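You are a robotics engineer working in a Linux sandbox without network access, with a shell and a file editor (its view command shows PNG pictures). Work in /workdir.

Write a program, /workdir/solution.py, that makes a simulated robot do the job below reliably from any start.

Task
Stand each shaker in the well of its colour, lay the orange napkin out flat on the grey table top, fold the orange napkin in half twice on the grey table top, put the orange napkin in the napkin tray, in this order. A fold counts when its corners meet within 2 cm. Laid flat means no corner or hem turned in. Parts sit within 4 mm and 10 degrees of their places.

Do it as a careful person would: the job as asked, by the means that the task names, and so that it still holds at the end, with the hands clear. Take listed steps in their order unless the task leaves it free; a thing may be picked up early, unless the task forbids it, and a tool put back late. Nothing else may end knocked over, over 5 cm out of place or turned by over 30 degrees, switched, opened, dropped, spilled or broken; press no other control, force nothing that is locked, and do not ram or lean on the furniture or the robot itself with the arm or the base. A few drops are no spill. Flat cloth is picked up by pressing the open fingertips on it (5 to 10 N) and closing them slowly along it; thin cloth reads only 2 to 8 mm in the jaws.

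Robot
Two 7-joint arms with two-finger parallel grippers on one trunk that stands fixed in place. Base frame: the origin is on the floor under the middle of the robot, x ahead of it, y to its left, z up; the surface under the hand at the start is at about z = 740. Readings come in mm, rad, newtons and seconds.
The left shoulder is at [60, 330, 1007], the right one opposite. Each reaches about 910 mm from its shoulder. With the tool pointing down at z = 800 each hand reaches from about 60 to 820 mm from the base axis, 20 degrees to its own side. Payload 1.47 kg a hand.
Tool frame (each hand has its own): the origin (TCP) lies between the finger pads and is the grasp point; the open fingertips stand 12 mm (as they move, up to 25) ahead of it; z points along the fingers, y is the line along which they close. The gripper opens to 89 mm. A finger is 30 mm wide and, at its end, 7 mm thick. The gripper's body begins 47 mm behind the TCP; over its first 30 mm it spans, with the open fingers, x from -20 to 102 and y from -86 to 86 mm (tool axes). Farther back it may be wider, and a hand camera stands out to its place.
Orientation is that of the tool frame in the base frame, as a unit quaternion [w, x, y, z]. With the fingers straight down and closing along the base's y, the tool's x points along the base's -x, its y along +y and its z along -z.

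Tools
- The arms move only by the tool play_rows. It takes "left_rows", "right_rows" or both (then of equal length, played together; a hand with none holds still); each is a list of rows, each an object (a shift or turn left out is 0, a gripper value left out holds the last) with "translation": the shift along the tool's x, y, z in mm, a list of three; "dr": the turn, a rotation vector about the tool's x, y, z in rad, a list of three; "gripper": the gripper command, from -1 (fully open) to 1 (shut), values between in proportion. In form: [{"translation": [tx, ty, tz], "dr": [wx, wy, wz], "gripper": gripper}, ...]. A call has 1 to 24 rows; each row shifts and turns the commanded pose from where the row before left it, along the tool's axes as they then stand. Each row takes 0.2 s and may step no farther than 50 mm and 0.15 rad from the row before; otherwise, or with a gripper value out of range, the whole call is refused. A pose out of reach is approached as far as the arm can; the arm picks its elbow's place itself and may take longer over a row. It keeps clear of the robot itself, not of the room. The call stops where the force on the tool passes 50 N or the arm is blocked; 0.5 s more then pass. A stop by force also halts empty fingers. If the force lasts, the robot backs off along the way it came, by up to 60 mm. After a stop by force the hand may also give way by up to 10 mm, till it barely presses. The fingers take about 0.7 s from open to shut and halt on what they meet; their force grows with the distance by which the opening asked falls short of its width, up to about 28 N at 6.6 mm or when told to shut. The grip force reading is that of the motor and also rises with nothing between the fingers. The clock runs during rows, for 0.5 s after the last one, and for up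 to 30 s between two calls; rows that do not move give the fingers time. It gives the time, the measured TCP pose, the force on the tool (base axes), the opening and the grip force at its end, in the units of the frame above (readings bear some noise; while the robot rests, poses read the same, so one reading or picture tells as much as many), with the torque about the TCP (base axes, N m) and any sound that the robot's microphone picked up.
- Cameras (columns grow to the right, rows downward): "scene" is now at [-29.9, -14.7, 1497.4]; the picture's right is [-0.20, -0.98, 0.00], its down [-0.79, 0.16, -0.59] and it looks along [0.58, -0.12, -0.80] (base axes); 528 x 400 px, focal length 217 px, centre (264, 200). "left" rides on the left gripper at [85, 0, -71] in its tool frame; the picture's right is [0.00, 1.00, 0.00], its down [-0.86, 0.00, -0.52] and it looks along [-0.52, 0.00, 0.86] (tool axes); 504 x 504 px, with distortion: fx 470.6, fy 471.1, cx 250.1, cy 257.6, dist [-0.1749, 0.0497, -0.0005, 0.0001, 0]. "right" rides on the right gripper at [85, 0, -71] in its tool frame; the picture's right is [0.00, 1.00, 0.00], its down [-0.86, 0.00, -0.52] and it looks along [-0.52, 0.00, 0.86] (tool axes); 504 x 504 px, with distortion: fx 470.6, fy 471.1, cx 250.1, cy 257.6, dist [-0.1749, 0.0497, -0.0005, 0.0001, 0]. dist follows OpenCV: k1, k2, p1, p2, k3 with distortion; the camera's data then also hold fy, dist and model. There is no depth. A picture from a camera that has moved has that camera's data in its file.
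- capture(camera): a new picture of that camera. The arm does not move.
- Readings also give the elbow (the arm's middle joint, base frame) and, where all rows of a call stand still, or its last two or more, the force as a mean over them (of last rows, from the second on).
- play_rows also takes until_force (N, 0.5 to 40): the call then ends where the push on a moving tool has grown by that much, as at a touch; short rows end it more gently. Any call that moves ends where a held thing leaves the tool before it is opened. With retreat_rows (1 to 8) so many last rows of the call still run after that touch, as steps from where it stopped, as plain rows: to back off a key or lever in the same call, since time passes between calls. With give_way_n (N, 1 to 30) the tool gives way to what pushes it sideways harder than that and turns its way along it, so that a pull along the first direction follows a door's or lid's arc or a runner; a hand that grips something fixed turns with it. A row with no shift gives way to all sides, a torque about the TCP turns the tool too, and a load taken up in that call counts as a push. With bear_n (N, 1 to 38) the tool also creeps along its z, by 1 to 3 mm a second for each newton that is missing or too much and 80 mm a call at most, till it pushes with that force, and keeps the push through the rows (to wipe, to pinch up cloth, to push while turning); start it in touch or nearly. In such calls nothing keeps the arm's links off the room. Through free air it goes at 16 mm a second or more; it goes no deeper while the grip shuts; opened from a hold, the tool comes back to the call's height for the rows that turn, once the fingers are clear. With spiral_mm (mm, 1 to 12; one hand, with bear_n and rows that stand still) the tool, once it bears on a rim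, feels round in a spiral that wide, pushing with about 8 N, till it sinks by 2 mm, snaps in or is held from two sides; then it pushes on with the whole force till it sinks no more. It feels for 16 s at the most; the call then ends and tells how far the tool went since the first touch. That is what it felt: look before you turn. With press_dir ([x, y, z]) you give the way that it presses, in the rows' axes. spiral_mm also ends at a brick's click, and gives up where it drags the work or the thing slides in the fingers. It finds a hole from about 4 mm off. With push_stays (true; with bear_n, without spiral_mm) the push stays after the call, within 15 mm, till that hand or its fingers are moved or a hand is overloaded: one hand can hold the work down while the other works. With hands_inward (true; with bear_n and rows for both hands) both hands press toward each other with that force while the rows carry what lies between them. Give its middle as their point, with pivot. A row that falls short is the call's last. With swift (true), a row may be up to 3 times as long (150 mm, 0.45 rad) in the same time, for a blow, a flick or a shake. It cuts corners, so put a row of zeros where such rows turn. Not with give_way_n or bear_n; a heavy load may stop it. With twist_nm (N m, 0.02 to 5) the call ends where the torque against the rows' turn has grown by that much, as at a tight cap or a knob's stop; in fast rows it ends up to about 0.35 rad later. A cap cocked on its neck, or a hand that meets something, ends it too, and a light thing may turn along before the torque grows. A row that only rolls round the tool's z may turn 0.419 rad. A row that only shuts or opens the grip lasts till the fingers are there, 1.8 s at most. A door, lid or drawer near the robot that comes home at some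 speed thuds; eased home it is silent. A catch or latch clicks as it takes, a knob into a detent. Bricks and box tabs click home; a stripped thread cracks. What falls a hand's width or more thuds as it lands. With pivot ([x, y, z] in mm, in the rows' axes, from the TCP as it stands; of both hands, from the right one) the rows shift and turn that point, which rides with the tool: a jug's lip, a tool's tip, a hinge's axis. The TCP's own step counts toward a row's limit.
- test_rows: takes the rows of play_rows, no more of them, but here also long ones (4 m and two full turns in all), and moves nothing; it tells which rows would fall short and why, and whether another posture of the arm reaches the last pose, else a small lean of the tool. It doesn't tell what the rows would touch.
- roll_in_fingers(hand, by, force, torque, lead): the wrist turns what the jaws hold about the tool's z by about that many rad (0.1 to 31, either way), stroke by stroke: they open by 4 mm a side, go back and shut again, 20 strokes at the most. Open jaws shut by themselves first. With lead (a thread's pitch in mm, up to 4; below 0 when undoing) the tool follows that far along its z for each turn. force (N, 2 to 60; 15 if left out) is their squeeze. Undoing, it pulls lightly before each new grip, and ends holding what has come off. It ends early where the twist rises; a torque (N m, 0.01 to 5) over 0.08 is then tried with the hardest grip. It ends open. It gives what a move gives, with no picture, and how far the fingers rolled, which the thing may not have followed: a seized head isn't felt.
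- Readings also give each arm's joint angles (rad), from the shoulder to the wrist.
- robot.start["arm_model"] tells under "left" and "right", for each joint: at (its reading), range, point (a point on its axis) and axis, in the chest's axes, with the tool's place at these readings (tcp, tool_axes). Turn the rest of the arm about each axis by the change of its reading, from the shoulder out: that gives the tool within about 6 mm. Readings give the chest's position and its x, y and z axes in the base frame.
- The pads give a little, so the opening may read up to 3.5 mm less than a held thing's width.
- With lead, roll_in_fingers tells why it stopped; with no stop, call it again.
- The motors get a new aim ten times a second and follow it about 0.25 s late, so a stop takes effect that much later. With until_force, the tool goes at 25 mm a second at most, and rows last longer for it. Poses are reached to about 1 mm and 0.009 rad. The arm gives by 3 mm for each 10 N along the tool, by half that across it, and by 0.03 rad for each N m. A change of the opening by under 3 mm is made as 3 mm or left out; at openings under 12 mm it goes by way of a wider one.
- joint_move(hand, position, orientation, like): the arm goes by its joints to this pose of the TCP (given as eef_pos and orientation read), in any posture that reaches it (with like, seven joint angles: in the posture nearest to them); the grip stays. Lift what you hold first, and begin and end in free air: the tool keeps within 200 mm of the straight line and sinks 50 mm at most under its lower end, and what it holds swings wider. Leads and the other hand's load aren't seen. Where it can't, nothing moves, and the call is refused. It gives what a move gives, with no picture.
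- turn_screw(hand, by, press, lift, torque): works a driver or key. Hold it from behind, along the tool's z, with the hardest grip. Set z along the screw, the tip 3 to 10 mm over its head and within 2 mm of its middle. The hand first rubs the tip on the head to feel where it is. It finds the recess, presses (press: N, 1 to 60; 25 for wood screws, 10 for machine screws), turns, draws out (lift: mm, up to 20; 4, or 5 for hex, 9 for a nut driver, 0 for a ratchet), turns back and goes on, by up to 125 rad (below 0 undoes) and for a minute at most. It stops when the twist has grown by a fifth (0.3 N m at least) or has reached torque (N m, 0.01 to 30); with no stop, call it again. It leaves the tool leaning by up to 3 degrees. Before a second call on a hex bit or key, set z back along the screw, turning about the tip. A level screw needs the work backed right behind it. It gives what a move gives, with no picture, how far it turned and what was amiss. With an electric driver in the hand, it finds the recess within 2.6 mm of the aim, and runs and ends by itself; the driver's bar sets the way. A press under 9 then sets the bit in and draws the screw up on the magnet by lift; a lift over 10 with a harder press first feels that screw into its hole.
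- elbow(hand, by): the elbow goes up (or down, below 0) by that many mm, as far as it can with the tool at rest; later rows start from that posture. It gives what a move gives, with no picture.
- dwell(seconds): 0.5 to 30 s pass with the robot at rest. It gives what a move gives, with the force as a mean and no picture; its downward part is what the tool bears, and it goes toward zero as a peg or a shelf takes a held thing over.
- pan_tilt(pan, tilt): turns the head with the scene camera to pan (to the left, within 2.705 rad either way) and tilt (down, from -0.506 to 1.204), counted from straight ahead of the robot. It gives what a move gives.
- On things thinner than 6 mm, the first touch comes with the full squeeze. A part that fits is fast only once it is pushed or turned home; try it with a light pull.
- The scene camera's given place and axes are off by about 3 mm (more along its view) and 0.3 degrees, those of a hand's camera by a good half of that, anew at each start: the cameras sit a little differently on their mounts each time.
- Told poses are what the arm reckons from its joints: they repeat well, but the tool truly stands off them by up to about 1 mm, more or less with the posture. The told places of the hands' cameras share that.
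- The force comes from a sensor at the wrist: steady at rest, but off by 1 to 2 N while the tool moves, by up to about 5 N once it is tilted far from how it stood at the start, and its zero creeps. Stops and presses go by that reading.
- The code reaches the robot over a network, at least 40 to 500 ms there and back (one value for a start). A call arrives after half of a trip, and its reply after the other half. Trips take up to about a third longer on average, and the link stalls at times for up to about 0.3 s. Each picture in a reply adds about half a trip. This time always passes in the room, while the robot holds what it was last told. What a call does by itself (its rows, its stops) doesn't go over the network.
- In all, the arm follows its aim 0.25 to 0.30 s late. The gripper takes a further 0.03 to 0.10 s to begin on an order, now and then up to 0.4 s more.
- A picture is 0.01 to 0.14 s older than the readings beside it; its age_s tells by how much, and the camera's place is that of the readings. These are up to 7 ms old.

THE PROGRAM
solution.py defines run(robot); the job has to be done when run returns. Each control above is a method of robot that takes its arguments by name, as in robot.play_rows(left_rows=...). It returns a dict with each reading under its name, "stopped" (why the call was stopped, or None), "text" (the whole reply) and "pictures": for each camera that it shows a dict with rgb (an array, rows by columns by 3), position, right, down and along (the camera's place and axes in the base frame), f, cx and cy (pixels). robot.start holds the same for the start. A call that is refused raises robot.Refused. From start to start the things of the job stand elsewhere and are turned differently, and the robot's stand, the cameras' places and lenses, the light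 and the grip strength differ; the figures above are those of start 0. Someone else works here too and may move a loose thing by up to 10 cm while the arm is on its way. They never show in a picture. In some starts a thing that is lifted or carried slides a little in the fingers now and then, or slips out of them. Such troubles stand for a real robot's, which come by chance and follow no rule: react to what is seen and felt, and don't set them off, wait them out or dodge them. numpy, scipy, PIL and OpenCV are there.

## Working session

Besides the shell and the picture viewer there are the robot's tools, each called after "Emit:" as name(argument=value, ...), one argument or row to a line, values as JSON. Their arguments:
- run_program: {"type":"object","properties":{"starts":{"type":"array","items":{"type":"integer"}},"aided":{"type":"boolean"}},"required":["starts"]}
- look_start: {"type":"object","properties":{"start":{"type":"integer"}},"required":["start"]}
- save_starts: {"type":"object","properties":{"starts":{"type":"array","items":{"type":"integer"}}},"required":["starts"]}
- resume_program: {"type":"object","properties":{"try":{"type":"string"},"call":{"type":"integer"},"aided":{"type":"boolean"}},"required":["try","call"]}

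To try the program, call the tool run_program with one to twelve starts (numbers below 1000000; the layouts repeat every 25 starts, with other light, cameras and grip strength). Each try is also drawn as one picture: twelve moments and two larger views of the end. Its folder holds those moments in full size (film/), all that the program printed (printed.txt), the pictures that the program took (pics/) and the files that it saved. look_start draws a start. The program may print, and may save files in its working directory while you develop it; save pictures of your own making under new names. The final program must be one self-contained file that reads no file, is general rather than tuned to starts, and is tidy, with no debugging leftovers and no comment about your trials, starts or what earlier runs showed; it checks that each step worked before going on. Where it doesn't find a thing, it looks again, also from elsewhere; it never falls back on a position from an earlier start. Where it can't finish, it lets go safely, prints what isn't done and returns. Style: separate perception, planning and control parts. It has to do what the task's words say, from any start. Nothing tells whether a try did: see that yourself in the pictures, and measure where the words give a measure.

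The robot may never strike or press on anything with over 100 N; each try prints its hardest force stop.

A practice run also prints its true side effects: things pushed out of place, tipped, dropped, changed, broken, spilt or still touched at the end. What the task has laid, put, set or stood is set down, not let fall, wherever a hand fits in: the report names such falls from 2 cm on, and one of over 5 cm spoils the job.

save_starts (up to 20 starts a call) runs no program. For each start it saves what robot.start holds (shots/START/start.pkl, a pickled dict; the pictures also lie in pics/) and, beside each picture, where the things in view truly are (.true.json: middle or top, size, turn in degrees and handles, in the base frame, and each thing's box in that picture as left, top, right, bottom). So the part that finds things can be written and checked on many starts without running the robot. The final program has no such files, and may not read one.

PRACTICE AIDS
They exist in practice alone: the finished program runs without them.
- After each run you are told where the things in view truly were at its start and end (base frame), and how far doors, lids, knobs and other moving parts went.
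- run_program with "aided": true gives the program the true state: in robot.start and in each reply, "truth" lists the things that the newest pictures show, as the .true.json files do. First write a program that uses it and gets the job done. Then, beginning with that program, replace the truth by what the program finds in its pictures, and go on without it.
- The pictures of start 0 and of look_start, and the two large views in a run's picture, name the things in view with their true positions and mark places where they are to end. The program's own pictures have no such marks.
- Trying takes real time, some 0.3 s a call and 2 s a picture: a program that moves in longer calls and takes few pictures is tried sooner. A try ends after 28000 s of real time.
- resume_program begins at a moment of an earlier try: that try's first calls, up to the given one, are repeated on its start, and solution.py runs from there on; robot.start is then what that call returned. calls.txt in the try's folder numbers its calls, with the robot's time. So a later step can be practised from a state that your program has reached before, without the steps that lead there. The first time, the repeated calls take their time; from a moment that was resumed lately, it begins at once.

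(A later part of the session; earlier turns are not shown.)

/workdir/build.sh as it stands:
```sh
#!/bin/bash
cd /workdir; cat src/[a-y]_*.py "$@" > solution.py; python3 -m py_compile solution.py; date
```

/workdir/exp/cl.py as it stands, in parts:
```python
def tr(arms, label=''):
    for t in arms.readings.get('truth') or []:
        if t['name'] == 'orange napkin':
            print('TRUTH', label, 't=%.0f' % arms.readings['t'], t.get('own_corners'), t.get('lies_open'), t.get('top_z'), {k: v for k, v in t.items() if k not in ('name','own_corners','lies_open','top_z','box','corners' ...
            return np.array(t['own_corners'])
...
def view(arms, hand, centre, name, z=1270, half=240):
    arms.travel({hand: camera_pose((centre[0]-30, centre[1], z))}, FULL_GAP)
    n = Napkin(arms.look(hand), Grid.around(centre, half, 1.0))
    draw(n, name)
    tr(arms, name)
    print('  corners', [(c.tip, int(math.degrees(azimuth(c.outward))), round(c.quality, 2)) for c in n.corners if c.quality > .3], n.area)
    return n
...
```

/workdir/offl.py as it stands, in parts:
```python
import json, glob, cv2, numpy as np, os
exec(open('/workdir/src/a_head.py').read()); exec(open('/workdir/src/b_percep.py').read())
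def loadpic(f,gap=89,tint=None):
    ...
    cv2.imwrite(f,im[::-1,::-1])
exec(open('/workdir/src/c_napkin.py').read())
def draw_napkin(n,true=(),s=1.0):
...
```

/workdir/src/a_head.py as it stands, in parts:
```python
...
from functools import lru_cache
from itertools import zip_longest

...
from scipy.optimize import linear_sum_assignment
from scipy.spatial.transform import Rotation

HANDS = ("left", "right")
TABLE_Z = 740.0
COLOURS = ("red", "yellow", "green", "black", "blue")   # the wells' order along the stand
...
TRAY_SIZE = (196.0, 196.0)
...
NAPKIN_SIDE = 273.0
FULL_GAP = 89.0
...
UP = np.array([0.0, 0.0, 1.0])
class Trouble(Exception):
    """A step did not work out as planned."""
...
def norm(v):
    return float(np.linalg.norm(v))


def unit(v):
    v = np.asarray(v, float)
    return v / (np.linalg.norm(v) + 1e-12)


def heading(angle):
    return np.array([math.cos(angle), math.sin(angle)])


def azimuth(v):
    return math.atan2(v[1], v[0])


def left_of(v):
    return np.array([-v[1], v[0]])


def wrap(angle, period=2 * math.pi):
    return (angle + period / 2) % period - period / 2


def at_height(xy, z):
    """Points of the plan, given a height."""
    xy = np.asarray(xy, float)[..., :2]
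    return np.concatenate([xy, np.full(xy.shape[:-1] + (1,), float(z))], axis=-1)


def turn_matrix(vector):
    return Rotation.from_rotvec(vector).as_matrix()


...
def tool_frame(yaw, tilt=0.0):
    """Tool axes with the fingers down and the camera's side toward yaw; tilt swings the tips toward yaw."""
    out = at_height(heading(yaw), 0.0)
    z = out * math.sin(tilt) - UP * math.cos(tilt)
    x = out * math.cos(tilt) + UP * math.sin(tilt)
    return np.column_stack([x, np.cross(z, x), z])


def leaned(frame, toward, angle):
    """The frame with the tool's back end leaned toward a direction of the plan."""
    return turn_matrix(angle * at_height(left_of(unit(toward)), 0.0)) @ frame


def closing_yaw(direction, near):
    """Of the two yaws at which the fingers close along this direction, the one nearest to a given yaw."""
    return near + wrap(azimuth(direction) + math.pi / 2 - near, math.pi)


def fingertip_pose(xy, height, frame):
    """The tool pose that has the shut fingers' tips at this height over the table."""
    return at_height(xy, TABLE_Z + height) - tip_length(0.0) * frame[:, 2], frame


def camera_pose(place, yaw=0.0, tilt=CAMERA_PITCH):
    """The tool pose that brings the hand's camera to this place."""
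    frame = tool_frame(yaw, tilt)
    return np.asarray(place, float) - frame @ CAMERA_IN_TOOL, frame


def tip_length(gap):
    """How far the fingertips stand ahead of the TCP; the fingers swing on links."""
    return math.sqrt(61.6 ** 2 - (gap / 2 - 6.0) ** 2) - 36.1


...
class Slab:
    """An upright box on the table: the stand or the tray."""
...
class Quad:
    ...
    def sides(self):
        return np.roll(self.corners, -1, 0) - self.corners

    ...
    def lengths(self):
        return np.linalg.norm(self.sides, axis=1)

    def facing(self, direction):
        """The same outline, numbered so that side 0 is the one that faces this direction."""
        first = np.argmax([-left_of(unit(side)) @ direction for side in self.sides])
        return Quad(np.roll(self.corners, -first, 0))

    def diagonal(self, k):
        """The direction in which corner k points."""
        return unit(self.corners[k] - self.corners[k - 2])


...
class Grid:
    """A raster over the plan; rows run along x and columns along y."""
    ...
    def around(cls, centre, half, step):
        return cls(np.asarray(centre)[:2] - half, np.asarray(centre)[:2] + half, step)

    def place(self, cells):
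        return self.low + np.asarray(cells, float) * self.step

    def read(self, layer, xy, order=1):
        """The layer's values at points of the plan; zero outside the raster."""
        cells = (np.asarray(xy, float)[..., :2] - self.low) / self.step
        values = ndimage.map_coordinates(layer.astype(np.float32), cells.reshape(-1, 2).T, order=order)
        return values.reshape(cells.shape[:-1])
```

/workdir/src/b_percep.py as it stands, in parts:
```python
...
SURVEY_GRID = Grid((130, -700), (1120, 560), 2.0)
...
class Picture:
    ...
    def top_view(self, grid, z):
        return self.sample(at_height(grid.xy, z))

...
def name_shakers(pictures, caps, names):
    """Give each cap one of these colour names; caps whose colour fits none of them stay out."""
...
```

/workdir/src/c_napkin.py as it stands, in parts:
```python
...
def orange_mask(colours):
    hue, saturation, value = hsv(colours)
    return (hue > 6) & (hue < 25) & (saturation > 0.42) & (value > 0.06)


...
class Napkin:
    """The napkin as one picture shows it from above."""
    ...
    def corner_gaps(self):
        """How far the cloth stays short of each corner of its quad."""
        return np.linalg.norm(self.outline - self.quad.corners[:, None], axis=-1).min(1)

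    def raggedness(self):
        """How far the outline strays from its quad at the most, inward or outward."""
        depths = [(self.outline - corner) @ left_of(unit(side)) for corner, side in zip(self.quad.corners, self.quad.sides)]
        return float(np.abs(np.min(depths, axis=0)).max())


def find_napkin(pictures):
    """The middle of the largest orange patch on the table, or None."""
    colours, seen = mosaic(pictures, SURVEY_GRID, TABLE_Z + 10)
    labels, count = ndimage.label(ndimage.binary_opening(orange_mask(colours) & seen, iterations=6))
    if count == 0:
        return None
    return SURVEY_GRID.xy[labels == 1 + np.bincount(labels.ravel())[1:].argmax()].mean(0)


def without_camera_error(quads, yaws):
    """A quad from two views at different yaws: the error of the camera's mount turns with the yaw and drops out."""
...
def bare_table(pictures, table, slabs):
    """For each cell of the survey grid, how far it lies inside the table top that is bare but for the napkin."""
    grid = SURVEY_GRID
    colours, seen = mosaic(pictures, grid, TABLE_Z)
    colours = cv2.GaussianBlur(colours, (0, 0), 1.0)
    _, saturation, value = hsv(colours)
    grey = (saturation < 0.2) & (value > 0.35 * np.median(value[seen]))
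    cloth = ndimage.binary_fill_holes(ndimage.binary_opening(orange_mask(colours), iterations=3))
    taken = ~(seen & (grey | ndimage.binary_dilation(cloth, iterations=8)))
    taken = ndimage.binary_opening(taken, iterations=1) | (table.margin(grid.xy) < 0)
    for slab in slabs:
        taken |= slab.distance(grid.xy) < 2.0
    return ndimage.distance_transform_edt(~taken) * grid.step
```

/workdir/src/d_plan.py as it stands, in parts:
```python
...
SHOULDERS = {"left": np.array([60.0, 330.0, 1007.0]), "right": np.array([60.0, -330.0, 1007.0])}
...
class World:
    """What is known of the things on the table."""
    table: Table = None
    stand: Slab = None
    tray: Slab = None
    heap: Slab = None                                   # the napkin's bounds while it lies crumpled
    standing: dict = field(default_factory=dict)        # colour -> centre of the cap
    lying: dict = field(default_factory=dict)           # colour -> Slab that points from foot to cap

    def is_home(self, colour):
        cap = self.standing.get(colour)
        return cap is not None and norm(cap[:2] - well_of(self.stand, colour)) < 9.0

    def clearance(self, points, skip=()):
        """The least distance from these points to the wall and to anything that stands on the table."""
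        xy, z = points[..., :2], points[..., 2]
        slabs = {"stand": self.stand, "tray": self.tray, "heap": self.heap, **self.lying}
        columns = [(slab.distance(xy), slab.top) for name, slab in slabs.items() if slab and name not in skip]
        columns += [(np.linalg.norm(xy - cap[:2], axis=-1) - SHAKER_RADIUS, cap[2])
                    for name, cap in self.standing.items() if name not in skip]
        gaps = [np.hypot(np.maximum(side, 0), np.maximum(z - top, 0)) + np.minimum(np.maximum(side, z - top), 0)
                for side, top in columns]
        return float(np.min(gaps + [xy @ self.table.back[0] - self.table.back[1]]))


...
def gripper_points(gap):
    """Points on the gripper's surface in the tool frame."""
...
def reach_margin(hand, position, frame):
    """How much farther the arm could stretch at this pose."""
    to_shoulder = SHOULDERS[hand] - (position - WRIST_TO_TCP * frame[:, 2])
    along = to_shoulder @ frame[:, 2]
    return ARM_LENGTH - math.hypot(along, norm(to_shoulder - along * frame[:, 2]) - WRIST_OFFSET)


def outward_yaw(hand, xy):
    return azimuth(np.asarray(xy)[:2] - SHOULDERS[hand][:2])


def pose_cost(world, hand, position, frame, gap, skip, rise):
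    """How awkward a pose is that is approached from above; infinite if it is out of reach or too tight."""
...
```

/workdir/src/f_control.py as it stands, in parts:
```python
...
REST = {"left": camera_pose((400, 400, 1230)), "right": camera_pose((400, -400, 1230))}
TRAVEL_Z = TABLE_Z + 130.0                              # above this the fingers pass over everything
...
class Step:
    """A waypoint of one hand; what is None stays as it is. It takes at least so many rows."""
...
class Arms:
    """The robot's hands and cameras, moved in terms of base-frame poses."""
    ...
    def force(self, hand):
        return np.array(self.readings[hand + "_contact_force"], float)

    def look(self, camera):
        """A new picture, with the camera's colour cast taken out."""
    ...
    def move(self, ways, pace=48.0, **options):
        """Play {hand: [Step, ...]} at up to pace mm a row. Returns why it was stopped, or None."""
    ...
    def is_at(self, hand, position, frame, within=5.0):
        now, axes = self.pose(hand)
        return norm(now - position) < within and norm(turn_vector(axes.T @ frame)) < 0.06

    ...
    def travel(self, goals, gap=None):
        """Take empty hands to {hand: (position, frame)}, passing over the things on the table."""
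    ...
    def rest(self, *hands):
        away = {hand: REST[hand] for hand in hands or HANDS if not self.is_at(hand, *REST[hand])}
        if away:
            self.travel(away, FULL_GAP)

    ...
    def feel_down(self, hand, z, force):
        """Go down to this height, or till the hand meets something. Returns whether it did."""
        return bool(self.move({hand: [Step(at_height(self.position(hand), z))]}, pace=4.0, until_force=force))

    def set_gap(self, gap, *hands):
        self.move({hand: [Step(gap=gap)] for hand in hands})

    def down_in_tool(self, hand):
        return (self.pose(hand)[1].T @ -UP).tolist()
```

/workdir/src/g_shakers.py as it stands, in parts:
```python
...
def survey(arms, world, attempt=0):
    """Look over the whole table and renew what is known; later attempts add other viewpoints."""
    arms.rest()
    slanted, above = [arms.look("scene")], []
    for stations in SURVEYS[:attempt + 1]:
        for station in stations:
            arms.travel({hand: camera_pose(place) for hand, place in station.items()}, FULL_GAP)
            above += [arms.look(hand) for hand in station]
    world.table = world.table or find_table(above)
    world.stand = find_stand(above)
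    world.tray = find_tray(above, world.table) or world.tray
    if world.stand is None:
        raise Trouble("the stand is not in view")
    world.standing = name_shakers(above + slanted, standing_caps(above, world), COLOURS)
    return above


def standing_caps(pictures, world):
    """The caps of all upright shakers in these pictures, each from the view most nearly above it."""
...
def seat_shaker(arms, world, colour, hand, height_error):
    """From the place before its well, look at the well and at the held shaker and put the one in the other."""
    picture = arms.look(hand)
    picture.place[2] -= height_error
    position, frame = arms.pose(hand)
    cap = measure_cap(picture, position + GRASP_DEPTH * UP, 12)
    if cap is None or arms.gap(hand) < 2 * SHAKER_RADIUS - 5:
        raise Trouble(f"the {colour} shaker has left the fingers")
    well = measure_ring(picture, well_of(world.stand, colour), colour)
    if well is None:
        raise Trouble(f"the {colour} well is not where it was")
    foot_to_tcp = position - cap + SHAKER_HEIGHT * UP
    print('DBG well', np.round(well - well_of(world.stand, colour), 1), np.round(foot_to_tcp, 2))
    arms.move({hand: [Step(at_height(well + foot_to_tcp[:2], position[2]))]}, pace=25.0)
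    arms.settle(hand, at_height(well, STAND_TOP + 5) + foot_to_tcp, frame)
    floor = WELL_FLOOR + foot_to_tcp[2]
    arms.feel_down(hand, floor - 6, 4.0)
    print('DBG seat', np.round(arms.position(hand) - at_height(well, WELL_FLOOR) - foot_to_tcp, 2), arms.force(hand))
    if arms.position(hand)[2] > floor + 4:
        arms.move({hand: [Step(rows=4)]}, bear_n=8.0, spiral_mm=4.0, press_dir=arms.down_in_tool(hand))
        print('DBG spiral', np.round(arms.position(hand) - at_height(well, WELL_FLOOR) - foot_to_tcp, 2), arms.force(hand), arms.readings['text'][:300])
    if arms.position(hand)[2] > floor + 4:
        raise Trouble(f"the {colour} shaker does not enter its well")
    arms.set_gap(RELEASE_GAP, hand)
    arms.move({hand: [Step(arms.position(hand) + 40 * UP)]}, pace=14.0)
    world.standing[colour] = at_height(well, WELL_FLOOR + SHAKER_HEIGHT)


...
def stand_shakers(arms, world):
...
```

View /workdir/m0.png

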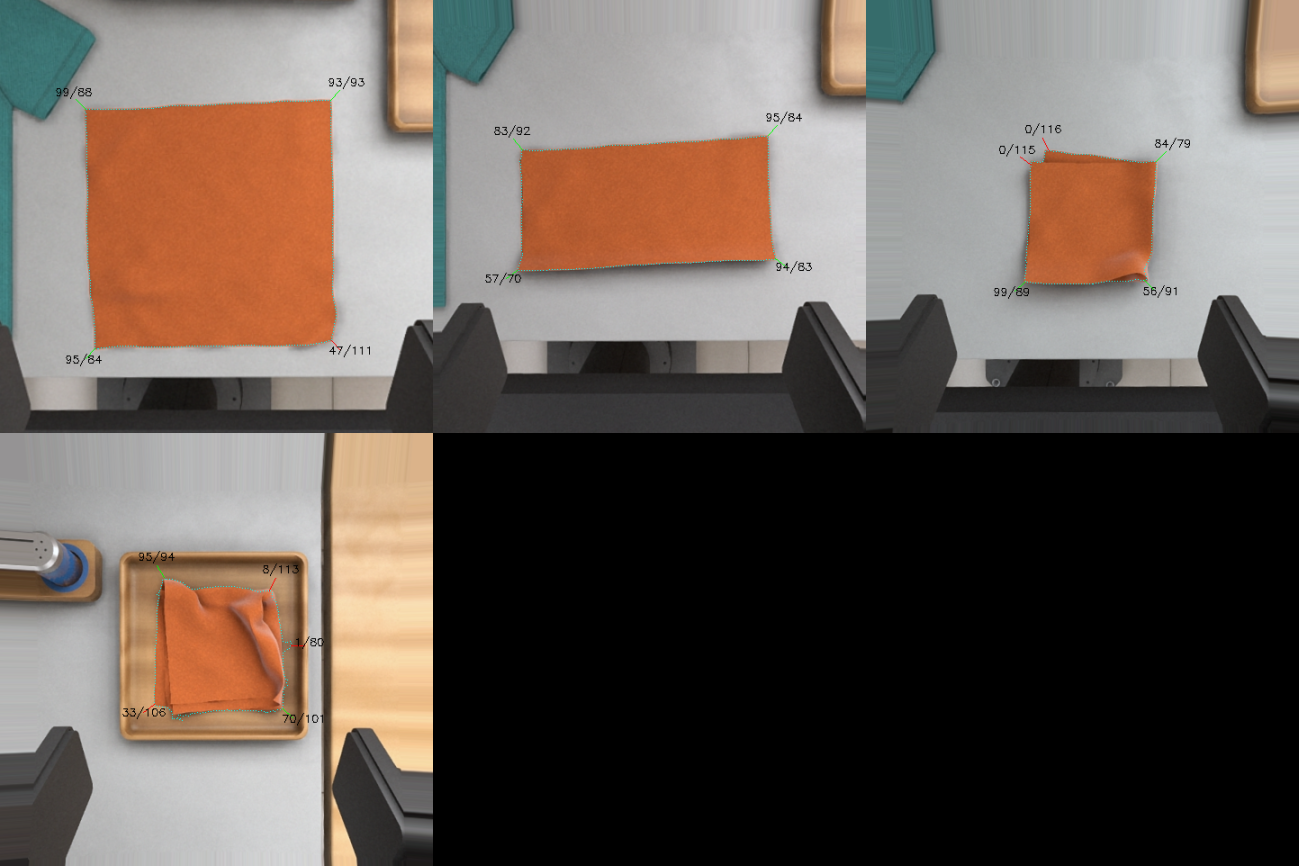

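View /workdir/start0/pics/000_scene.png

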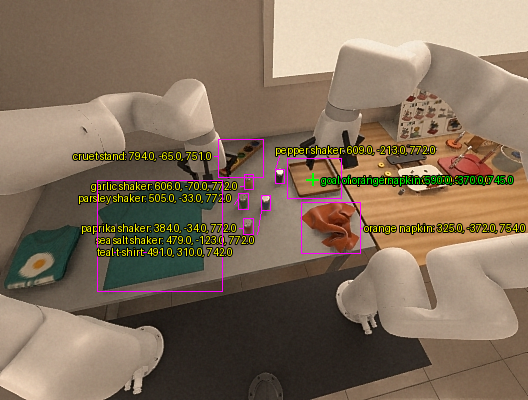

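```bash
cd /workdir && cat > src/e_clothplan.py <<'EOF'
# ---- napkin ------------------------------------------------------------------------------------------

CORNER_PINCHES = ((2.0, 38.0), (12.0, 44.0))    # the outer finger's distance from the tip, and the opening
FOLD_INSET = 17.0                               # a pinch on the first fold's line lies this far from the hem
FOLD_GAPS = (42.0, 46.0)
FOLD_GAINS = (10.0, 14.0)                       # so much the upper half gains on the lower as a fold is laid down
CREASE_GAP = 42.0
TRAY_STANDOFF = 55.0                            # the last fold is laid down this far before the tray
SIDES = {"left": 1.0, "right": -1.0}

# Ways of the fingertips: (distance before the end, height over the table, lean of the tool along the way).
SPREAD_WAY = ((250, 260, 0.0), (240, 235, 0.0), (40, 30, 0.0), (0, 4, 0.0))
FOLD_WAYS = (((155, 135, 0.0), (135, 112, 0.0), (105, 98, 0.0), (15, 20, 0.4), (0, 7, 0.6)),
             ((155, 135, 0.0), (135, 112, 0.0), (105, 98, 0.0), (15, 22, 0.3), (0, 10, 0.45)))
TRAY_WAY = ((165, 50, 0.0), (106, 50, 0.0), (46, 35, 0.0), (4, 16, 0.0), (0, 11, 0.0))


@dataclass
class Stroke:
    """Pressed on the cloth, the fingers' middle slides from start to end while their opening changes."""
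    start: np.ndarray
    end: np.ndarray
    yaw: float
    gaps: tuple


def pinch_at(point, yaw, gap):
    return Stroke(point, point, yaw, (gap, 0.0))


def reaching_pose(hand, xy, height, frame):
    """A fingertip pose, leaned toward the shoulder as far as the arm's reach asks for."""
    for lean in np.arange(0.0, 0.7, 0.04):
        pose = fingertip_pose(xy, height, leaned(frame, SHOULDERS[hand][:2] - xy, lean))
        if reach_margin(hand, *pose) > 18.0:
            break
    return pose


def pinch_cost(world, hand, point, yaw):
    position, frame = fingertip_pose(point, 0.0, tool_frame(yaw))
    if abs(wrap(yaw - outward_yaw(hand, point))) > 2.6:
        return math.inf
    return pose_cost(world, hand, position, frame, 44.0, ("heap",), 100.0)


def best_pinch(world, point, direction):
    """The hand and the yaw for a pinch here that closes along this direction: (cost, hand, yaw)."""
    yaws = {hand: closing_yaw(direction, outward_yaw(hand, point)) for hand in HANDS}
    return min((pinch_cost(world, hand, point, yaw) - SIDES[hand] * point[1] / 200.0, hand, yaw)
               for hand, yaw in yaws.items())


def room_for(world, centres, yaw, low, high):
    """How far a rectangle (from low to high in its own axes) lies inside the bare table, for each centre."""
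    patch = Grid(low, high, (high[1] - low[1]) / 14).xy.reshape(-1, 2)
    offsets = patch @ np.array([heading(yaw), left_of(heading(yaw))])
    return SURVEY_GRID.read(world.bare, np.asarray(centres)[..., None, :] + offsets).min(-1)


def plan_work_area(world):
    """The bare place within easy reach of both hands on which the napkin is spread."""
    centres = Grid((330, -300), (600, 300), 8.0).xy.reshape(-1, 2)
    half = NAPKIN_SIDE / 2
    options = []
    for yaw in np.radians(np.arange(-30, 31, 10)):
        room = room_for(world, centres, yaw, (-half, -half), (half + 20, half))
        costs = np.linalg.norm(centres - (380, 0), axis=1) / 12 + 20 * abs(yaw) - np.minimum(room, 36.0)
        options.append((costs.min(), room[costs.argmin()], yaw, centres[costs.argmin()]))
    _, room, yaw, centre = min(options, key=lambda option: option[0])
    if room < -15.0:
        raise Trouble("there is no room on the table to spread the napkin")
    return Slab(centre, float(yaw), (NAPKIN_SIDE, NAPKIN_SIDE), TABLE_Z)


def corner_point(corner, size):
    inset, gap = CORNER_PINCHES[size]
    return corner.tip - (inset + gap / 2) * corner.outward


@dataclass
class Spread:
    """How the hands hang the napkin from two corners; the first hand in corners grips first."""
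    corners: dict
    yaws: dict              # of each hand as it pinches
    laid_yaws: dict         # and as it lays the cloth down
    lead: float             # +1: the held hem ends as the far one; -1: as the near one


def laid_outward(area, hand, lead):
    """The direction in which a hand's corner points once the napkin lies in the work area."""
    return unit(area.point(lead, SIDES[hand]) - area.centre)


def hands_apart(points, yaws):
    """The room between the first hand, shut and leaned away, and the second, open and upright."""
    first, second = points
    poses = ((fingertip_pose(points[first], 8.0, leaned(tool_frame(yaws[first]), points[first] - points[second], 0.55)), 0.0),
             (fingertip_pose(points[second], 0.0, tool_frame(yaws[second])), 44.0))
    clouds = [position + gripper_points(gap) @ frame.T for (position, frame), gap in poses]
    return float(KDTree(clouds[0]).query(clouds[1])[0].min())


def spread_options(world, corners, lead):
    """The ways in which these hands can take these corners, each with its cost."""
    area = world.work_area
    points = {hand: corner_point(corner, 0) for hand, corner in corners.items()}
    points = dict(sorted(points.items(), key=lambda item: -norm(item[1] - SHOULDERS[item[0]][:2])))
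    turn = wrap(area.yaw + math.pi / 2 - azimuth(points["left"] - points["right"]))
    if abs(turn) > 1.95:
        return
    twists = {hand: wrap(azimuth(laid_outward(area, hand, lead)) - azimuth(corners[hand].outward) - turn) for hand in HANDS}
    for flips in product((0.0, math.pi), repeat=2):
        laid = {hand: closing_yaw(laid_outward(area, hand, lead), flip) for hand, flip in zip(HANDS, flips)}
        yaws = {hand: laid[hand] - turn - twists[hand] for hand in HANDS}
        cost = 0.8 * turn ** 2 + 0.3 * lead + 0.5 * sum(twist ** 2 for twist in twists.values())
        for hand in HANDS:
            swings = (wrap(laid[hand] - outward_yaw(hand, area.centre)), wrap(yaws[hand] - outward_yaw(hand, points[hand])))
            cost += 0.3 * pinch_cost(world, hand, points[hand], yaws[hand]) + 0.1 * swings[0] ** 2
            if abs(swings[0]) > 2.6 or abs(swings[0] - turn - twists[hand] - swings[1]) > math.pi:
                cost = math.inf
        if cost < math.inf:
            room = hands_apart(points, yaws)
            if room > 12.0:
                yield cost + 40.0 / room, Spread({hand: corners[hand] for hand in points}, yaws, laid, lead)


def plan_spread(world, napkin):
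    """The best two neighbouring corners to hang the napkin from, or None."""
    corners = [corner for corner in napkin.corners if corner.quality > 0.4]
    best_cost, best = 10.0, None
    for first, second in zip(corners, corners[1:] + corners[:1]):
        hem = (second.along - first.along) % len(napkin.outline) / NAPKIN_SIDE
        if not 110.0 < norm(second.tip - first.tip) < NAPKIN_SIDE + 12 or hem > 1.25:
            continue
        doubt = 3.0 * (2 - first.quality - second.quality) + 10.0 * max(0.0, hem - 1.05)
        for lead, taken in ((-1.0, {"left": first, "right": second}), (1.0, {"left": second, "right": first})):
            for cost, spread in spread_options(world, taken, lead):
                if cost + doubt < best_cost:
                    best_cost, best = cost + doubt, spread
    return best


@dataclass
class Fold:
    """The hands pinch the line of a fold, lift it and lay it down ahead of the two trailing halves."""
    pinches: dict
    lead: np.ndarray        # the side of the line on which the lower half lies, before it is lifted
    end: np.ndarray         # where the line's middle is laid down
    turn: float             # by which it turns on the way
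    way: tuple


def plan_first_fold(world, quad):
    """Both hands take the ends of the line across the flat napkin, and lay it down away from the robot."""
    area = world.work_area
    quad = quad.facing(-heading(area.yaw))
    a, b, c, d = quad.corners
    ends = {"left": ((a + d) / 2, unit(d - a)), "right": ((b + c) / 2, unit(c - b))}
    across = unit(ends["left"][0] - ends["right"][0])
    pinches = {hand: pinch_at(end - SIDES[hand] * FOLD_INSET * across - FOLD_GAINS[0] / 2 * hem,
                              azimuth(SIDES[hand] * across), FOLD_GAPS[0]) for hand, (end, hem) in ends.items()}
    if any(pinch_cost(world, hand, pinch.start, pinch.yaw) == math.inf for hand, pinch in pinches.items()):
        raise Trouble("the napkin lies where both hands cannot fold it")
    lead = -left_of(across)
    return Fold(pinches, lead, area.point(45.0), wrap(area.yaw - azimuth(lead)), FOLD_WAYS[0])


def tray_entries(world):
    """The directions from which the folded napkin can be slid into the tray, the best one first."""
    def cost(yaw):
        crease = world.tray.centre - (TRAY_SIZE[0] / 2 + TRAY_STANDOFF) * heading(yaw)
        room = room_for(world, crease, yaw, (-NAPKIN_SIDE / 2, -NAPKIN_SIDE / 4), (0.0, NAPKIN_SIDE / 4))
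        return 10 * abs(yaw) - min(float(room), 25.0)

    return sorted((wrap(world.tray.yaw + k * math.pi / 2) for k in range(4)), key=cost)


def plan_second_fold(world, quad):
    """One hand takes the middle of the folded strip, and lays it down with the new crease toward the tray."""
    entry = tray_entries(world)[0]
    end = world.tray.centre - (TRAY_SIZE[0] / 2 + TRAY_STANDOFF + 10.0) * heading(entry)
    along = unit(quad.sides[np.argmax(quad.lengths)] - quad.sides[np.argmax(quad.lengths) - 2])
    options = []
    for lead, hand, flip in product((along, -along), HANDS, (0.0, math.pi)):
        point = quad.centre - FOLD_GAINS[1] / 2 * lead
        yaw = closing_yaw(lead, outward_yaw(hand, point) + flip)
        turn = wrap(entry - azimuth(lead))
        swing = wrap(yaw - outward_yaw(hand, point)) + turn + outward_yaw(hand, point) - outward_yaw(hand, end)
        reach = reach_margin(hand, *fingertip_pose(end, 0.0, leaned(tool_frame(yaw + turn), heading(entry), 0.45)))
        cost = pinch_cost(world, hand, point, yaw) + 0.5 * swing ** 2 + 0.2 * turn ** 2 - SIDES[hand] * end[1] / 200.0
        if cost < math.inf and abs(swing) < 2.6 and reach > 10.0:
            options.append((cost, Fold({hand: pinch_at(point, yaw, FOLD_GAPS[1])}, lead, end, turn, FOLD_WAYS[1])))
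    if not options:
        raise Trouble("no hand can make the second fold")
    return min(options, key=lambda option: option[0])[1]


EOF
python3 - <<'EOF'
import re
p='/workdir/src/a_head.py'; s=open(p).read()
s=s.replace("from itertools import zip_longest","from itertools import product, zip_longest").replace("from scipy.spatial.transform import Rotation","from scipy.spatial import KDTree\nfrom scipy.spatial.transform import Rotation")
open(p,'w').write(s)
p='/workdir/src/d_plan.py'; s=open(p).read()
s=s.replace('''    heap: Slab = None                                   # the napkin's bounds while it lies crumpled
''','''    heap: Slab = None                                   # the napkin's bounds while it lies crumpled
    napkin: np.ndarray = None                           # its middle
    work_area: Slab = None                              # where it is spread; points away from the robot
    bare: np.ndarray = None                             # see bare_table
''')
open(p,'w').write(s)
p='/workdir/src/c_napkin.py'; s=open(p).read()
s=s.replace("    return ndimage.distance_transform_edt(~taken) * grid.step\n","    return (ndimage.distance_transform_edt(~taken) - ndimage.distance_transform_edt(taken)) * grid.step\n")
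s=s.replace('''

def find_napkin(pictures):''','''
    def is_unmoved(self, picture):
        """Whether a later picture, which may show only a part of it, agrees with this one."""
        colours, seen = picture.top_view(self.grid, TABLE_Z + 2.0)
        seen &= np.linalg.norm(self.grid.xy - picture.place[:2], axis=-1) < 220.0
        orange = ndimage.binary_closing(orange_mask(colours), iterations=2)
        differs = ndimage.binary_opening((orange != self.mask) & seen & self.in_view, iterations=int(4 / self.grid.step))
        return differs.sum() * self.grid.step ** 2 < 500.0


def find_napkin(pictures):''')
open(p,'w').write(s)
p='/workdir/src/f_control.py'; s=open(p).read()
s=s.replace('''    def down_in_tool(self, hand):
        return (self.pose(hand)[1].T @ -UP).tolist()
''','''    def down_in_tool(self, hand):
        return (self.pose(hand)[1].T @ -UP).tolist()

    def fingertips(self, hand):
        position, frame = self.pose(hand)
        return position + tip_length(self.gap(hand)) * frame[:, 2]

    def yaw(self, hand):
        return azimuth(self.pose(hand)[1][:, 0])

    def make_way(self, hand, xy):
        """Rest this hand well to its side of a place where the other is going to work."""
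        position, frame = REST[hand]
        goal = np.array([position[0], SIDES[hand] * max(abs(position[1]), SIDES[hand] * xy[1] + 280.0), position[2]])
        if not self.is_at(hand, goal, frame):
            self.travel({hand: (goal, frame)}, FULL_GAP)

    def hover(self, strokes):
        """Bring the fingers over their strokes, where their cameras see the cloth below."""
        self.travel({hand: (at_height(stroke.start, TRAVEL_Z), tool_frame(stroke.yaw)) for hand, stroke in strokes.items()},
                    max(stroke.gaps[0] for stroke in strokes.values()))

    def touch_down(self, strokes, floor=0.0):
        """Lower the fingertips onto the cloth where their strokes start."""
        poses = {hand: fingertip_pose(stroke.start, floor + 11.0, tool_frame(stroke.yaw)) for hand, stroke in strokes.items()}
        self.move({hand: [Step(position + 16 * UP, frame, strokes[hand].gaps[0]), Step(position, rows=2)]
                   for hand, (position, frame) in poses.items()})
        for hand, pose in poses.items():
            if not self.is_at(hand, *pose):
                raise Trouble(f"the {hand} hand does not get down to the cloth")
            self.feel_down(hand, TABLE_Z + 10.0, 3.0)

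    def rub(self, strokes, force):
        """Run the strokes slowly, with the fingertips pressed down by this force."""
        count = math.ceil(max(max(abs(s.gaps[1] - s.gaps[0]), norm(s.end - s.start)) for s in strokes.values()) / 6.5)
        ways = {}
        for hand, stroke in strokes.items():
            # A row that only works the grip would last till the fingers stand still, hence the slight rise.
            shift = at_height(stroke.end - stroke.start, 0.02 * count)
            ways[hand] = [Step(rows=4), *(Step(self.position(hand) + share * shift, gap=np.interp(share, (0, 1), stroke.gaps))
                                          for share in np.linspace(0, 1, count + 1)[1:]), Step(rows=4)]
        self.move(ways, bear_n=force)

    def holds_cloth(self, hand):
        return 0.7 < self.gap(hand) < 16.0

    def carry_cloth(self, waypoints, pace):
        """Take the cloth through a list of {hand: (position, frame)}; the hands must arrive with it."""
        stopped = self.move({hand: [Step(*waypoint[hand]) for waypoint in waypoints] for hand in waypoints[0]}, pace)
        for hand, pose in waypoints[-1].items():
            if not self.holds_cloth(hand):
                raise Trouble(f"the napkin has slipped from the {hand} hand")
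            if not self.is_at(hand, *pose, within=12.0):
                raise Trouble(f"the {hand} hand has fallen short with the napkin: {stopped}")

    def lift(self, height, *hands):
        self.move({hand: [Step(self.position(hand) + height * UP)] for hand in hands}, pace=15.0)
''')
open(p,'w').write(s)
EOF
cat > src/h_cloth.py <<'EOF'


# ---- napkin ------------------------------------------------------------------------------------------

def other_hand(hand):
    return HANDS[1 - HANDS.index(hand)]


def view_napkin(arms, world, height=500.0, yaw=0.0):
    """A top view of the whole napkin; where it isn't in view, it is looked for again."""
    for attempt in range(4):
        hand = "left" if world.napkin[1] > 0 else "right"
        goals = {other_hand(hand): REST[other_hand(hand)],
                 hand: camera_pose(at_height(world.napkin - 0.1 * height * heading(yaw), TABLE_Z + height), yaw)}
        arms.travel(goals, FULL_GAP)
        try:
            napkin = Napkin(arms.look(hand), Grid.around(world.napkin, 290, 1.0))
        except Trouble:
            survey(arms, world, attempt)
            continue
        world.napkin = napkin.outline.min(0) / 2 + napkin.outline.max(0) / 2
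        if not napkin.cut_off:
            return napkin
        height = min(height + 60.0, 560.0)
    raise Trouble("the napkin is not wholly in view")


def measure_napkin(arms, world):
    """A top view of the napkin, and its quad free of the camera's error."""
    yaws = (-0.9, 0.9)
    centre, views = world.napkin, []
    for yaw in yaws:
        world.napkin = centre
        views.append(view_napkin(arms, world, yaw=yaw))
    if norm(views[0].centre - views[1].centre) > 9.0:
        raise Trouble("the napkin has been moved")
    return views[1], without_camera_error([view.quad for view in views], yaws)


def is_flat(napkin):
    return (napkin.quad.lengths.min() > 0.96 * NAPKIN_SIDE and napkin.corner_gaps().max() < 6.0
            and napkin.raggedness() < 8.0)


def take_corner(arms, hand, corner, yaw, size):
    """Pinch a corner after a close look at it. Returns how far from the tip the inner finger has gripped."""
    for size in (size, 1):
        inset, gap = CORNER_PINCHES[size]
        arms.hover({hand: pinch_at(corner_point(corner, size), yaw, gap)})
        seen = Napkin(arms.look(hand), Grid.around(corner.tip, 90, 0.7)).corners
        seen = [c for c in seen if c.quality > 0.1 and norm(c.tip - corner.tip) < 35 and c.outward @ corner.outward > 0.75]
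        if not seen:
            raise Trouble("the napkin's corner is not where it lay")
        corner = max(seen, key=lambda c: c.quality)
        pinch = {hand: pinch_at(corner_point(corner, size), closing_yaw(corner.outward, yaw), gap)}
        arms.touch_down(pinch)
        arms.rub(pinch, 8.0)
        if arms.holds_cloth(hand):
            return inset + gap
    raise Trouble(f"the {hand} hand gets no hold on the napkin's corner")


def hem_poses(middle, yaw, span, height, yaws):
    """Both hands' poses at the ends of a held hem that lies square to this yaw."""
    return {hand: reaching_pose(hand, middle + SIDES[hand] * span / 2 * left_of(heading(yaw)), height, tool_frame(yaws[hand]))
            for hand in HANDS}


def pull_taut(arms, middle, yaw, span, yaws):
    """Part the hands by steps till the hem between them is taut. Returns the span at which it is just straight."""
    def tension():
        arms.move({hand: [Step(*pose), Step(rows=3)] for hand, pose in hem_poses(middle, yaw, span, 330.0, yaws).items()})
        return (arms.force("right") - arms.force("left"))[:2] @ left_of(heading(yaw)) / 2

    slack = tension()
    while span < NAPKIN_SIDE - 10 and all(map(arms.holds_cloth, HANDS)):
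        span += 8.0
        pull = tension() - slack
        if pull > 1.2:
            return span - 2.0 - 1.5 * pull
    return span


def hang_and_lay(arms, world, plan, size):
    """Take two corners, let the napkin hang from them and draw it down onto the work area."""
    area = world.work_area
    first, second = plan.corners
    arms.make_way(second, plan.corners[first].tip)
    grips = [take_corner(arms, first, plan.corners[first], plan.yaws[first], size)]
    tips = {first: arms.fingertips(first)[:2]}
    away, upright = unit(tips[first] - plan.corners[second].tip), arms.pose(first)[1]
    crowded = norm(tips[first] - plan.corners[second].tip) < 300.0
    aside = leaned(upright, away, 0.55 * crowded)
    arms.carry_cloth([{first: fingertip_pose(tips[first], 6.0, upright)}, {first: fingertip_pose(tips[first], 10.0, aside)}], 25.0)
    grips.append(take_corner(arms, second, plan.corners[second], plan.yaws[second], size))
    tips[second] = arms.fingertips(second)[:2]

    span = NAPKIN_SIDE - sum(grips) / math.sqrt(2) - 6.0
    apart = np.clip(span - norm(tips[first] - tips[second]), 0.0, 40.0)
    start, start_yaw = (tips[first] + tips[second]) / 2, azimuth(tips["left"] - tips["right"]) - math.pi / 2
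    hang = area.point(-plan.lead * 40.0)
    way = [{first: fingertip_pose(tips[first] + 0.75 * apart * away, 40.0, aside),
            second: fingertip_pose(tips[second] - 0.25 * apart * away, 40.0, arms.pose(second)[1])}]
    for share, height in ((0.33, 170.0), (0.66, 280.0), (1.0, 330.0)):
        yaws = {hand: plan.yaws[hand] + share * (plan.laid_yaws[hand] - plan.yaws[hand]) for hand in HANDS}
        way.append(hem_poses(start + share * (hang - start), start_yaw + share * wrap(area.yaw - start_yaw), span, height, yaws))
    arms.carry_cloth(way, 30.0)
    span = pull_taut(arms, hang, area.yaw, span, plan.laid_yaws)

    shortfall = (NAPKIN_SIDE - span) / 2 - 16.0
    way = [hem_poses(area.point(plan.lead * (107.0 - shortfall - before * (1 - shortfall / 250))), area.yaw, span,
                     height * (1 - shortfall / 250), plan.laid_yaws) for before, height, _ in SPREAD_WAY]
    arms.carry_cloth(way[:1], 30.0)
    arms.carry_cloth(way[1:], 20.0)
    for hand in HANDS:
        arms.feel_down(hand, TABLE_Z + 15.0, 3.0)
    arms.rub({hand: Stroke(np.zeros(2), 20.0 * laid_outward(area, hand, plan.lead), plan.laid_yaws[hand], (0.0, 40.0))
              for hand in HANDS}, 4.0)
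    arms.lift(30.0, *HANDS)
    world.napkin = area.centre


def smooth_corner(arms, world, quad, k):
    """Hold the cloth down with one finger and stroke a blunt corner outward with the other."""
    outward = quad.diagonal(k)
    start = quad.corners[k] - 32.0 * outward
    cost, hand, yaw = best_pinch(world, start, outward)
    if cost == math.inf:
        raise Trouble("a corner of the napkin is out of reach")
    stroke = {hand: Stroke(start, start + 14.0 * outward, yaw, (16.0, 42.0))}
    arms.make_way(other_hand(hand), start)
    arms.hover(stroke)
    arms.touch_down(stroke)
    arms.rub(stroke, 6.0)
    arms.lift(25.0, hand)


def draw_out(arms, world, napkin, attempt):
    raise Trouble("no plan")


def let_go(arms):
    """Lower whatever the hands still hold onto the table and open them."""
    holding = [hand for hand in HANDS if 0.7 < arms.gap(hand) < 16.0]
    if holding:
        arms.move({hand: [Step(arms.position(hand) - max(arms.fingertips(hand)[2] - TABLE_Z - 30.0, 0.0) * UP)] for hand in holding}, pace=25.0)
    arms.set_gap(48.0, *HANDS)
    arms.lift(40.0, *HANDS)


def spread_napkin(arms, world):
    smoothed = 0
    for attempt in range(6):
        try:
            napkin = view_napkin(arms, world)
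            if is_flat(napkin):
                return
            gaps = napkin.corner_gaps()
            if napkin.quad.lengths.min() > 0.94 * NAPKIN_SIDE and 6.0 <= gaps.max() < 22.0 and smoothed < 2:
                smoothed += 1
                for k in np.flatnonzero(gaps > 5.0):
                    smooth_corner(arms, world, napkin.quad, k)
            elif plan := plan_spread(world, napkin):
                smoothed = 0
                hang_and_lay(arms, world, plan, size=int(napkin.area > 0.7 * NAPKIN_SIDE ** 2))
            else:
                draw_out(arms, world, napkin, attempt)
        except Trouble as trouble:
            print(f"Trying again: {trouble}")
            let_go(arms)
    raise Trouble("the napkin does not come to lie flat")


def make_fold(arms, world, napkin, fold):
    hands = list(fold.pinches)
    middle = np.mean([pinch.start for pinch in fold.pinches.values()], axis=0)
    if len(hands) == 1:
        arms.make_way(other_hand(hands[0]), middle)
    arms.hover(fold.pinches)
    if not napkin.is_unmoved(arms.look(hands[0])):
        raise Trouble("the napkin has been moved")
    arms.touch_down(fold.pinches)
    arms.rub(fold.pinches, 8.0)
    if not all(map(arms.holds_cloth, hands)):
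        arms.rub({hand: Stroke(p.start, p.start, p.yaw, p.gaps[::-1]) for hand, p in fold.pinches.items()}, 4.0)
        raise Trouble("the fingers get no hold on the line of the fold")

    ahead = heading(azimuth(fold.lead) + fold.turn)

    def poses(point, height, turn, lean=0.0):
        spin = turn_matrix(turn * UP)[:2, :2]
        return {hand: reaching_pose(hand, point + spin @ (pinch.start - middle), height, leaned(tool_frame(pinch.yaw + turn), ahead, lean))
                for hand, pinch in fold.pinches.items()}

    before, top, _ = fold.way[0]
    arms.carry_cloth([poses(middle, top, 0.0), poses(fold.end - before * ahead, top, fold.turn)], 20.0)
    arms.carry_cloth([poses(fold.end - before * ahead, height, fold.turn, lean) for before, height, lean in fold.way[1:]], 16.0)
    _, height, lean = fold.way[-1]
    leaving = [poses(fold.end + beyond * ahead, height + rise, fold.turn, lean) for beyond, rise in ((30.0, 14.0), (40.0, 52.0))]
    arms.move({hand: [Step(gap=18.0), Step(rows=2), *(Step(*waypoint[hand]) for waypoint in leaving)] for hand in hands}, pace=10.0)
    world.napkin = fold.end - 60.0 * ahead


def put_in_tray(arms, world, napkin):
    """Pinch the crease that faces the tray and slide the folded napkin over the rim."""
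    entry = tray_entries(world)[0]
    ahead = heading(entry)
    quad = napkin.quad.facing(ahead)
    outward = -left_of(unit(quad.sides[0]))
    start = quad.corners[:2].mean(0) - (CREASE_GAP / 2 - 6.0) * outward
    cost, hand, yaw = best_pinch(world, start, outward)
    pinch = {hand: pinch_at(start, yaw, CREASE_GAP)}
    arms.make_way(other_hand(hand), start)
    arms.hover(pinch)
    if not napkin.is_unmoved(arms.look(hand)):
        raise Trouble("the napkin has been moved")
    arms.touch_down(pinch)
    arms.rub(pinch, 8.0)
    frame = tool_frame(closing_yaw(ahead, yaw))
    end = world.tray.centre + 42.0 * ahead
    way = [{hand: fingertip_pose(start, 10.0, tool_frame(yaw))}]
    way += [{hand: reaching_pose(hand, end - before * ahead, height, frame)} for before, height, _ in TRAY_WAY]
    arms.carry_cloth(way, 16.0)
    arms.move({hand: [Step(gap=20.0), Step(gap=48.0), Step(rows=2)]})
    arms.lift(60.0, hand)
    world.napkin = world.tray.centre


def do_napkin(arms, world):
    world.work_area = plan_work_area(world)
    spread_napkin(arms, world)
    napkin, quad = measure_napkin(arms, world)
    make_fold(arms, world, napkin, plan_first_fold(world, quad))
    napkin, quad = measure_napkin(arms, world)
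    make_fold(arms, world, napkin, plan_second_fold(world, quad))
    put_in_tray(arms, world, view_napkin(arms, world, 380.0))
    view_napkin(arms, world, 380.0)
EOF
python3 - <<'EOF'
p='/workdir/src/g_shakers.py'; s=open(p).read()
s=s.replace('''    world.standing = name_shakers(above + slanted, standing_caps(above, world), COLOURS)
    return above
''','''    world.standing = name_shakers(above + slanted, standing_caps(above, world), COLOURS)
    world.napkin = find_napkin(above)
    world.bare = bare_table(above, world.table, [slab for slab in (world.stand, world.tray) if slab])
    return above
''')
s=s.replace("    if arms.position(hand)[2] > floor + 4:\n        arms.move({hand: [Step(rows=4)]}","    if arms.position(hand)[2] > floor + 8:\n        arms.move({hand: [Step(rows=4)]}").replace("    if arms.position(hand)[2] > floor + 4:\n        raise","    if arms.position(hand)[2] > floor + 8:\n        raise")
open(p,'w').write(s)
EOF
cat > exp/dbg.py <<'EOF'


import functools, inspect, traceback
_ARMS = [None]
def print(*a):
    with open('log.txt', 'a') as f:
        f.write(('%6.1f ' % _ARMS[0].readings['t'] if _ARMS[0] else '') + ' '.join(str(x) for x in a) + '\n')
def dsave(name, im):
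    im = np.asarray(im)
    if im.dtype != np.uint8:
        im = (np.clip(im, 0, 1) * 255).astype(np.uint8)
    if im.ndim == 3:
        im = im[..., ::-1]
    cv2.imwrite(name, im[::-1, ::-1])
np.set_printoptions(suppress=True, precision=1, linewidth=250, legacy='1.25')
def tr(arms, label=''):
    for t in arms.readings.get('truth') or []:
        if t['name'] == 'orange napkin':
            c = np.array(t['own_corners'])
            D = lambda i, j: int(round(norm(c[i] - c[j])))
            print('   TRUTH', label, c.astype(int).tolist(), t.get('lies_open'), t.get('top_z'), 'sides', [D(k, (k + 1) % 4) for k in range(4)], 'diag', D(0, 2), D(1, 3))
            return c
def st(arms, label):
    print(label, arms.readings.get('stopped'), *[(h[0], arms.position(h), arms.gap(h), arms.force(h)) for h in HANDS])
def draw(n, name, s=1.0):
    im=(np.clip(n.colours,0,1)*255).astype(np.uint8)[::-1,::-1,::-1].copy()
    def px(p):
        c=(np.array(p[:2])-n.grid.low)/n.grid.step
        return int(round((n.grid.shape[1]-1-c[1])*s)),int(round((n.grid.shape[0]-1-c[0])*s))
    for p in n.outline[::4]: cv2.circle(im,px(p),0,(255,255,0),-1)
    for p in n.quad.corners: cv2.circle(im,px(p),2,(255,0,0),-1)
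    for c in n.corners:
        cv2.line(im,px(c.tip+4*c.outward),px(c.tip+15*c.outward),(0,255,0) if c.quality>.4 else (0,0,255),1)
        cv2.putText(im,'%d'%(c.quality*100),px(c.tip+22*c.outward+[0,8]),0,0.4,(0,0,0),1)
    r0, c0 = np.array(px(n.outline.max(0) + 45))[::-1].clip(0); r1, c1 = np.array(px(n.outline.min(0) - 45))[::-1]
    im = im[r0:r1, c0:c1].copy()
    cv2.putText(im, name[:-4], (2, 12), 0, 0.45, (255, 0, 0), 1)
    cv2.imwrite(name, im)
_init0 = Arms.__init__
def _init(self, robot):
    _init0(self, robot); _ARMS[0] = self; self.calls = 0
Arms.__init__ = _init
_take0 = Arms._take
def _take(self, reply):
    self.calls += 1
    s = reply.get('stopped')
    r = _take0(self, reply)
    if s and 'changed by as much' not in s: print('   STOPPED', s[:200])
    if 'short' in reply.get('text', ''): print('   SHORT', [l[:260] for l in reply['text'].split('\n') if 'short' in l])
    return r
Arms._take = _take
_n0 = Napkin.__init__
def _n(self, *a, **k):
    _n0(self, *a, **k)
    name = 'n%04d%s.png' % (_ARMS[0].readings['t'], 'c' if self.grid.step < 1 else '')
    draw(self, name)
    print('  ', name, 'area %.3f' % (self.area / NAPKIN_SIDE ** 2), 'cut' if self.cut_off else '', 'len', self.quad.lengths, 'gaps', self.corner_gaps(), 'rag %.1f' % self.raggedness(), 'mid', self.quad.centre,
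          [(c.tip.round().astype(int).tolist(), round(c.quality, 2)) for c in self.corners if c.quality > .25])
    if self.grid.step >= 1: tr(_ARMS[0])
Napkin.__init__ = _n
def _trace(name, result=False):
    f = globals().get(name)
    if f is None: return
    @functools.wraps(f)
    def g(*a, **k):
        if not result: print('>', name, 'call', _ARMS[0].calls, [x for x in a if isinstance(x, (str, int, float))])
        r = f(*a, **k)
        if result: print('=', name, str(r).replace('\n', '')[:420])
        return r
    globals()[name] = g
for _f in 'survey stand_shakers bring_home spread_napkin hang_and_lay take_corner smooth_corner draw_out let_go make_fold put_in_tray'.split(): _trace(_f)
for _f in 'plan_work_area plan_spread pull_taut without_camera_error plan_first_fold plan_second_fold'.split(): _trace(_f, True)
_rub0 = Arms.rub
def _rub(self, strokes, force):
    _rub0(self, strokes, force)
    print('   rub', *[(h[0], s.gaps, self.position(h), self.gap(h), self.force(h)) for h, s in strokes.items()])
Arms.rub = _rub
_cc0 = Arms.carry_cloth
def _cc(self, waypoints, pace):
    try: _cc0(self, waypoints, pace)
    finally: print('   carry', *[(h[0], self.position(h) - p[0], self.gap(h)) for h, p in waypoints[-1].items()])
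Arms.carry_cloth = _cc
EOF
cat > exp/r1.py <<'EOF'
def run(robot):
    arms, world = Arms(robot), World()
    try:
        if arms.readings['t'] < 1:
            for hand in HANDS:
                arms.swing(hand, *REST[hand])
            stand_shakers(arms, world)
        survey(arms, world)
        dsave('bare.png', np.clip(world.bare / 100 + 0.3 * (world.bare > 0), 0, 1))
        do_napkin(arms, world)
    except Exception as t:
        print('TROUBLE', traceback.format_exc())
        arms.look('scene')
        return
    arms.rest()
    print('done')
EOF
./build.sh exp/dbg.py exp/r1.py; ls runs/010_start2/pics | head -30; ls runs/012_start2/pics
```

```text
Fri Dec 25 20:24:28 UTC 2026
000_left.json
000_left.png
000_right.json
000_right.png
000_scene.json
000_scene.png
004_scene.json
004_scene.png
006_left.json
006_left.png
007_right.json
007_right.png
010_left.json
010_left.png
011_right.json
011_right.png
015_left.json
015_left.png
020_left.json
020_left.png
023_left.json
023_left.png
036_right.json
036_right.png
042_right.json
042_right.png
044_right.json
044_right.png
056_right.json
056_right.png
114_right.json
114_right.png
128_scene.json
128_scene.png
131_scene.json
131_scene.png
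136_scene.json
136_scene.png
137_left.json
137_left.png
138_right.json
138_right.png
```

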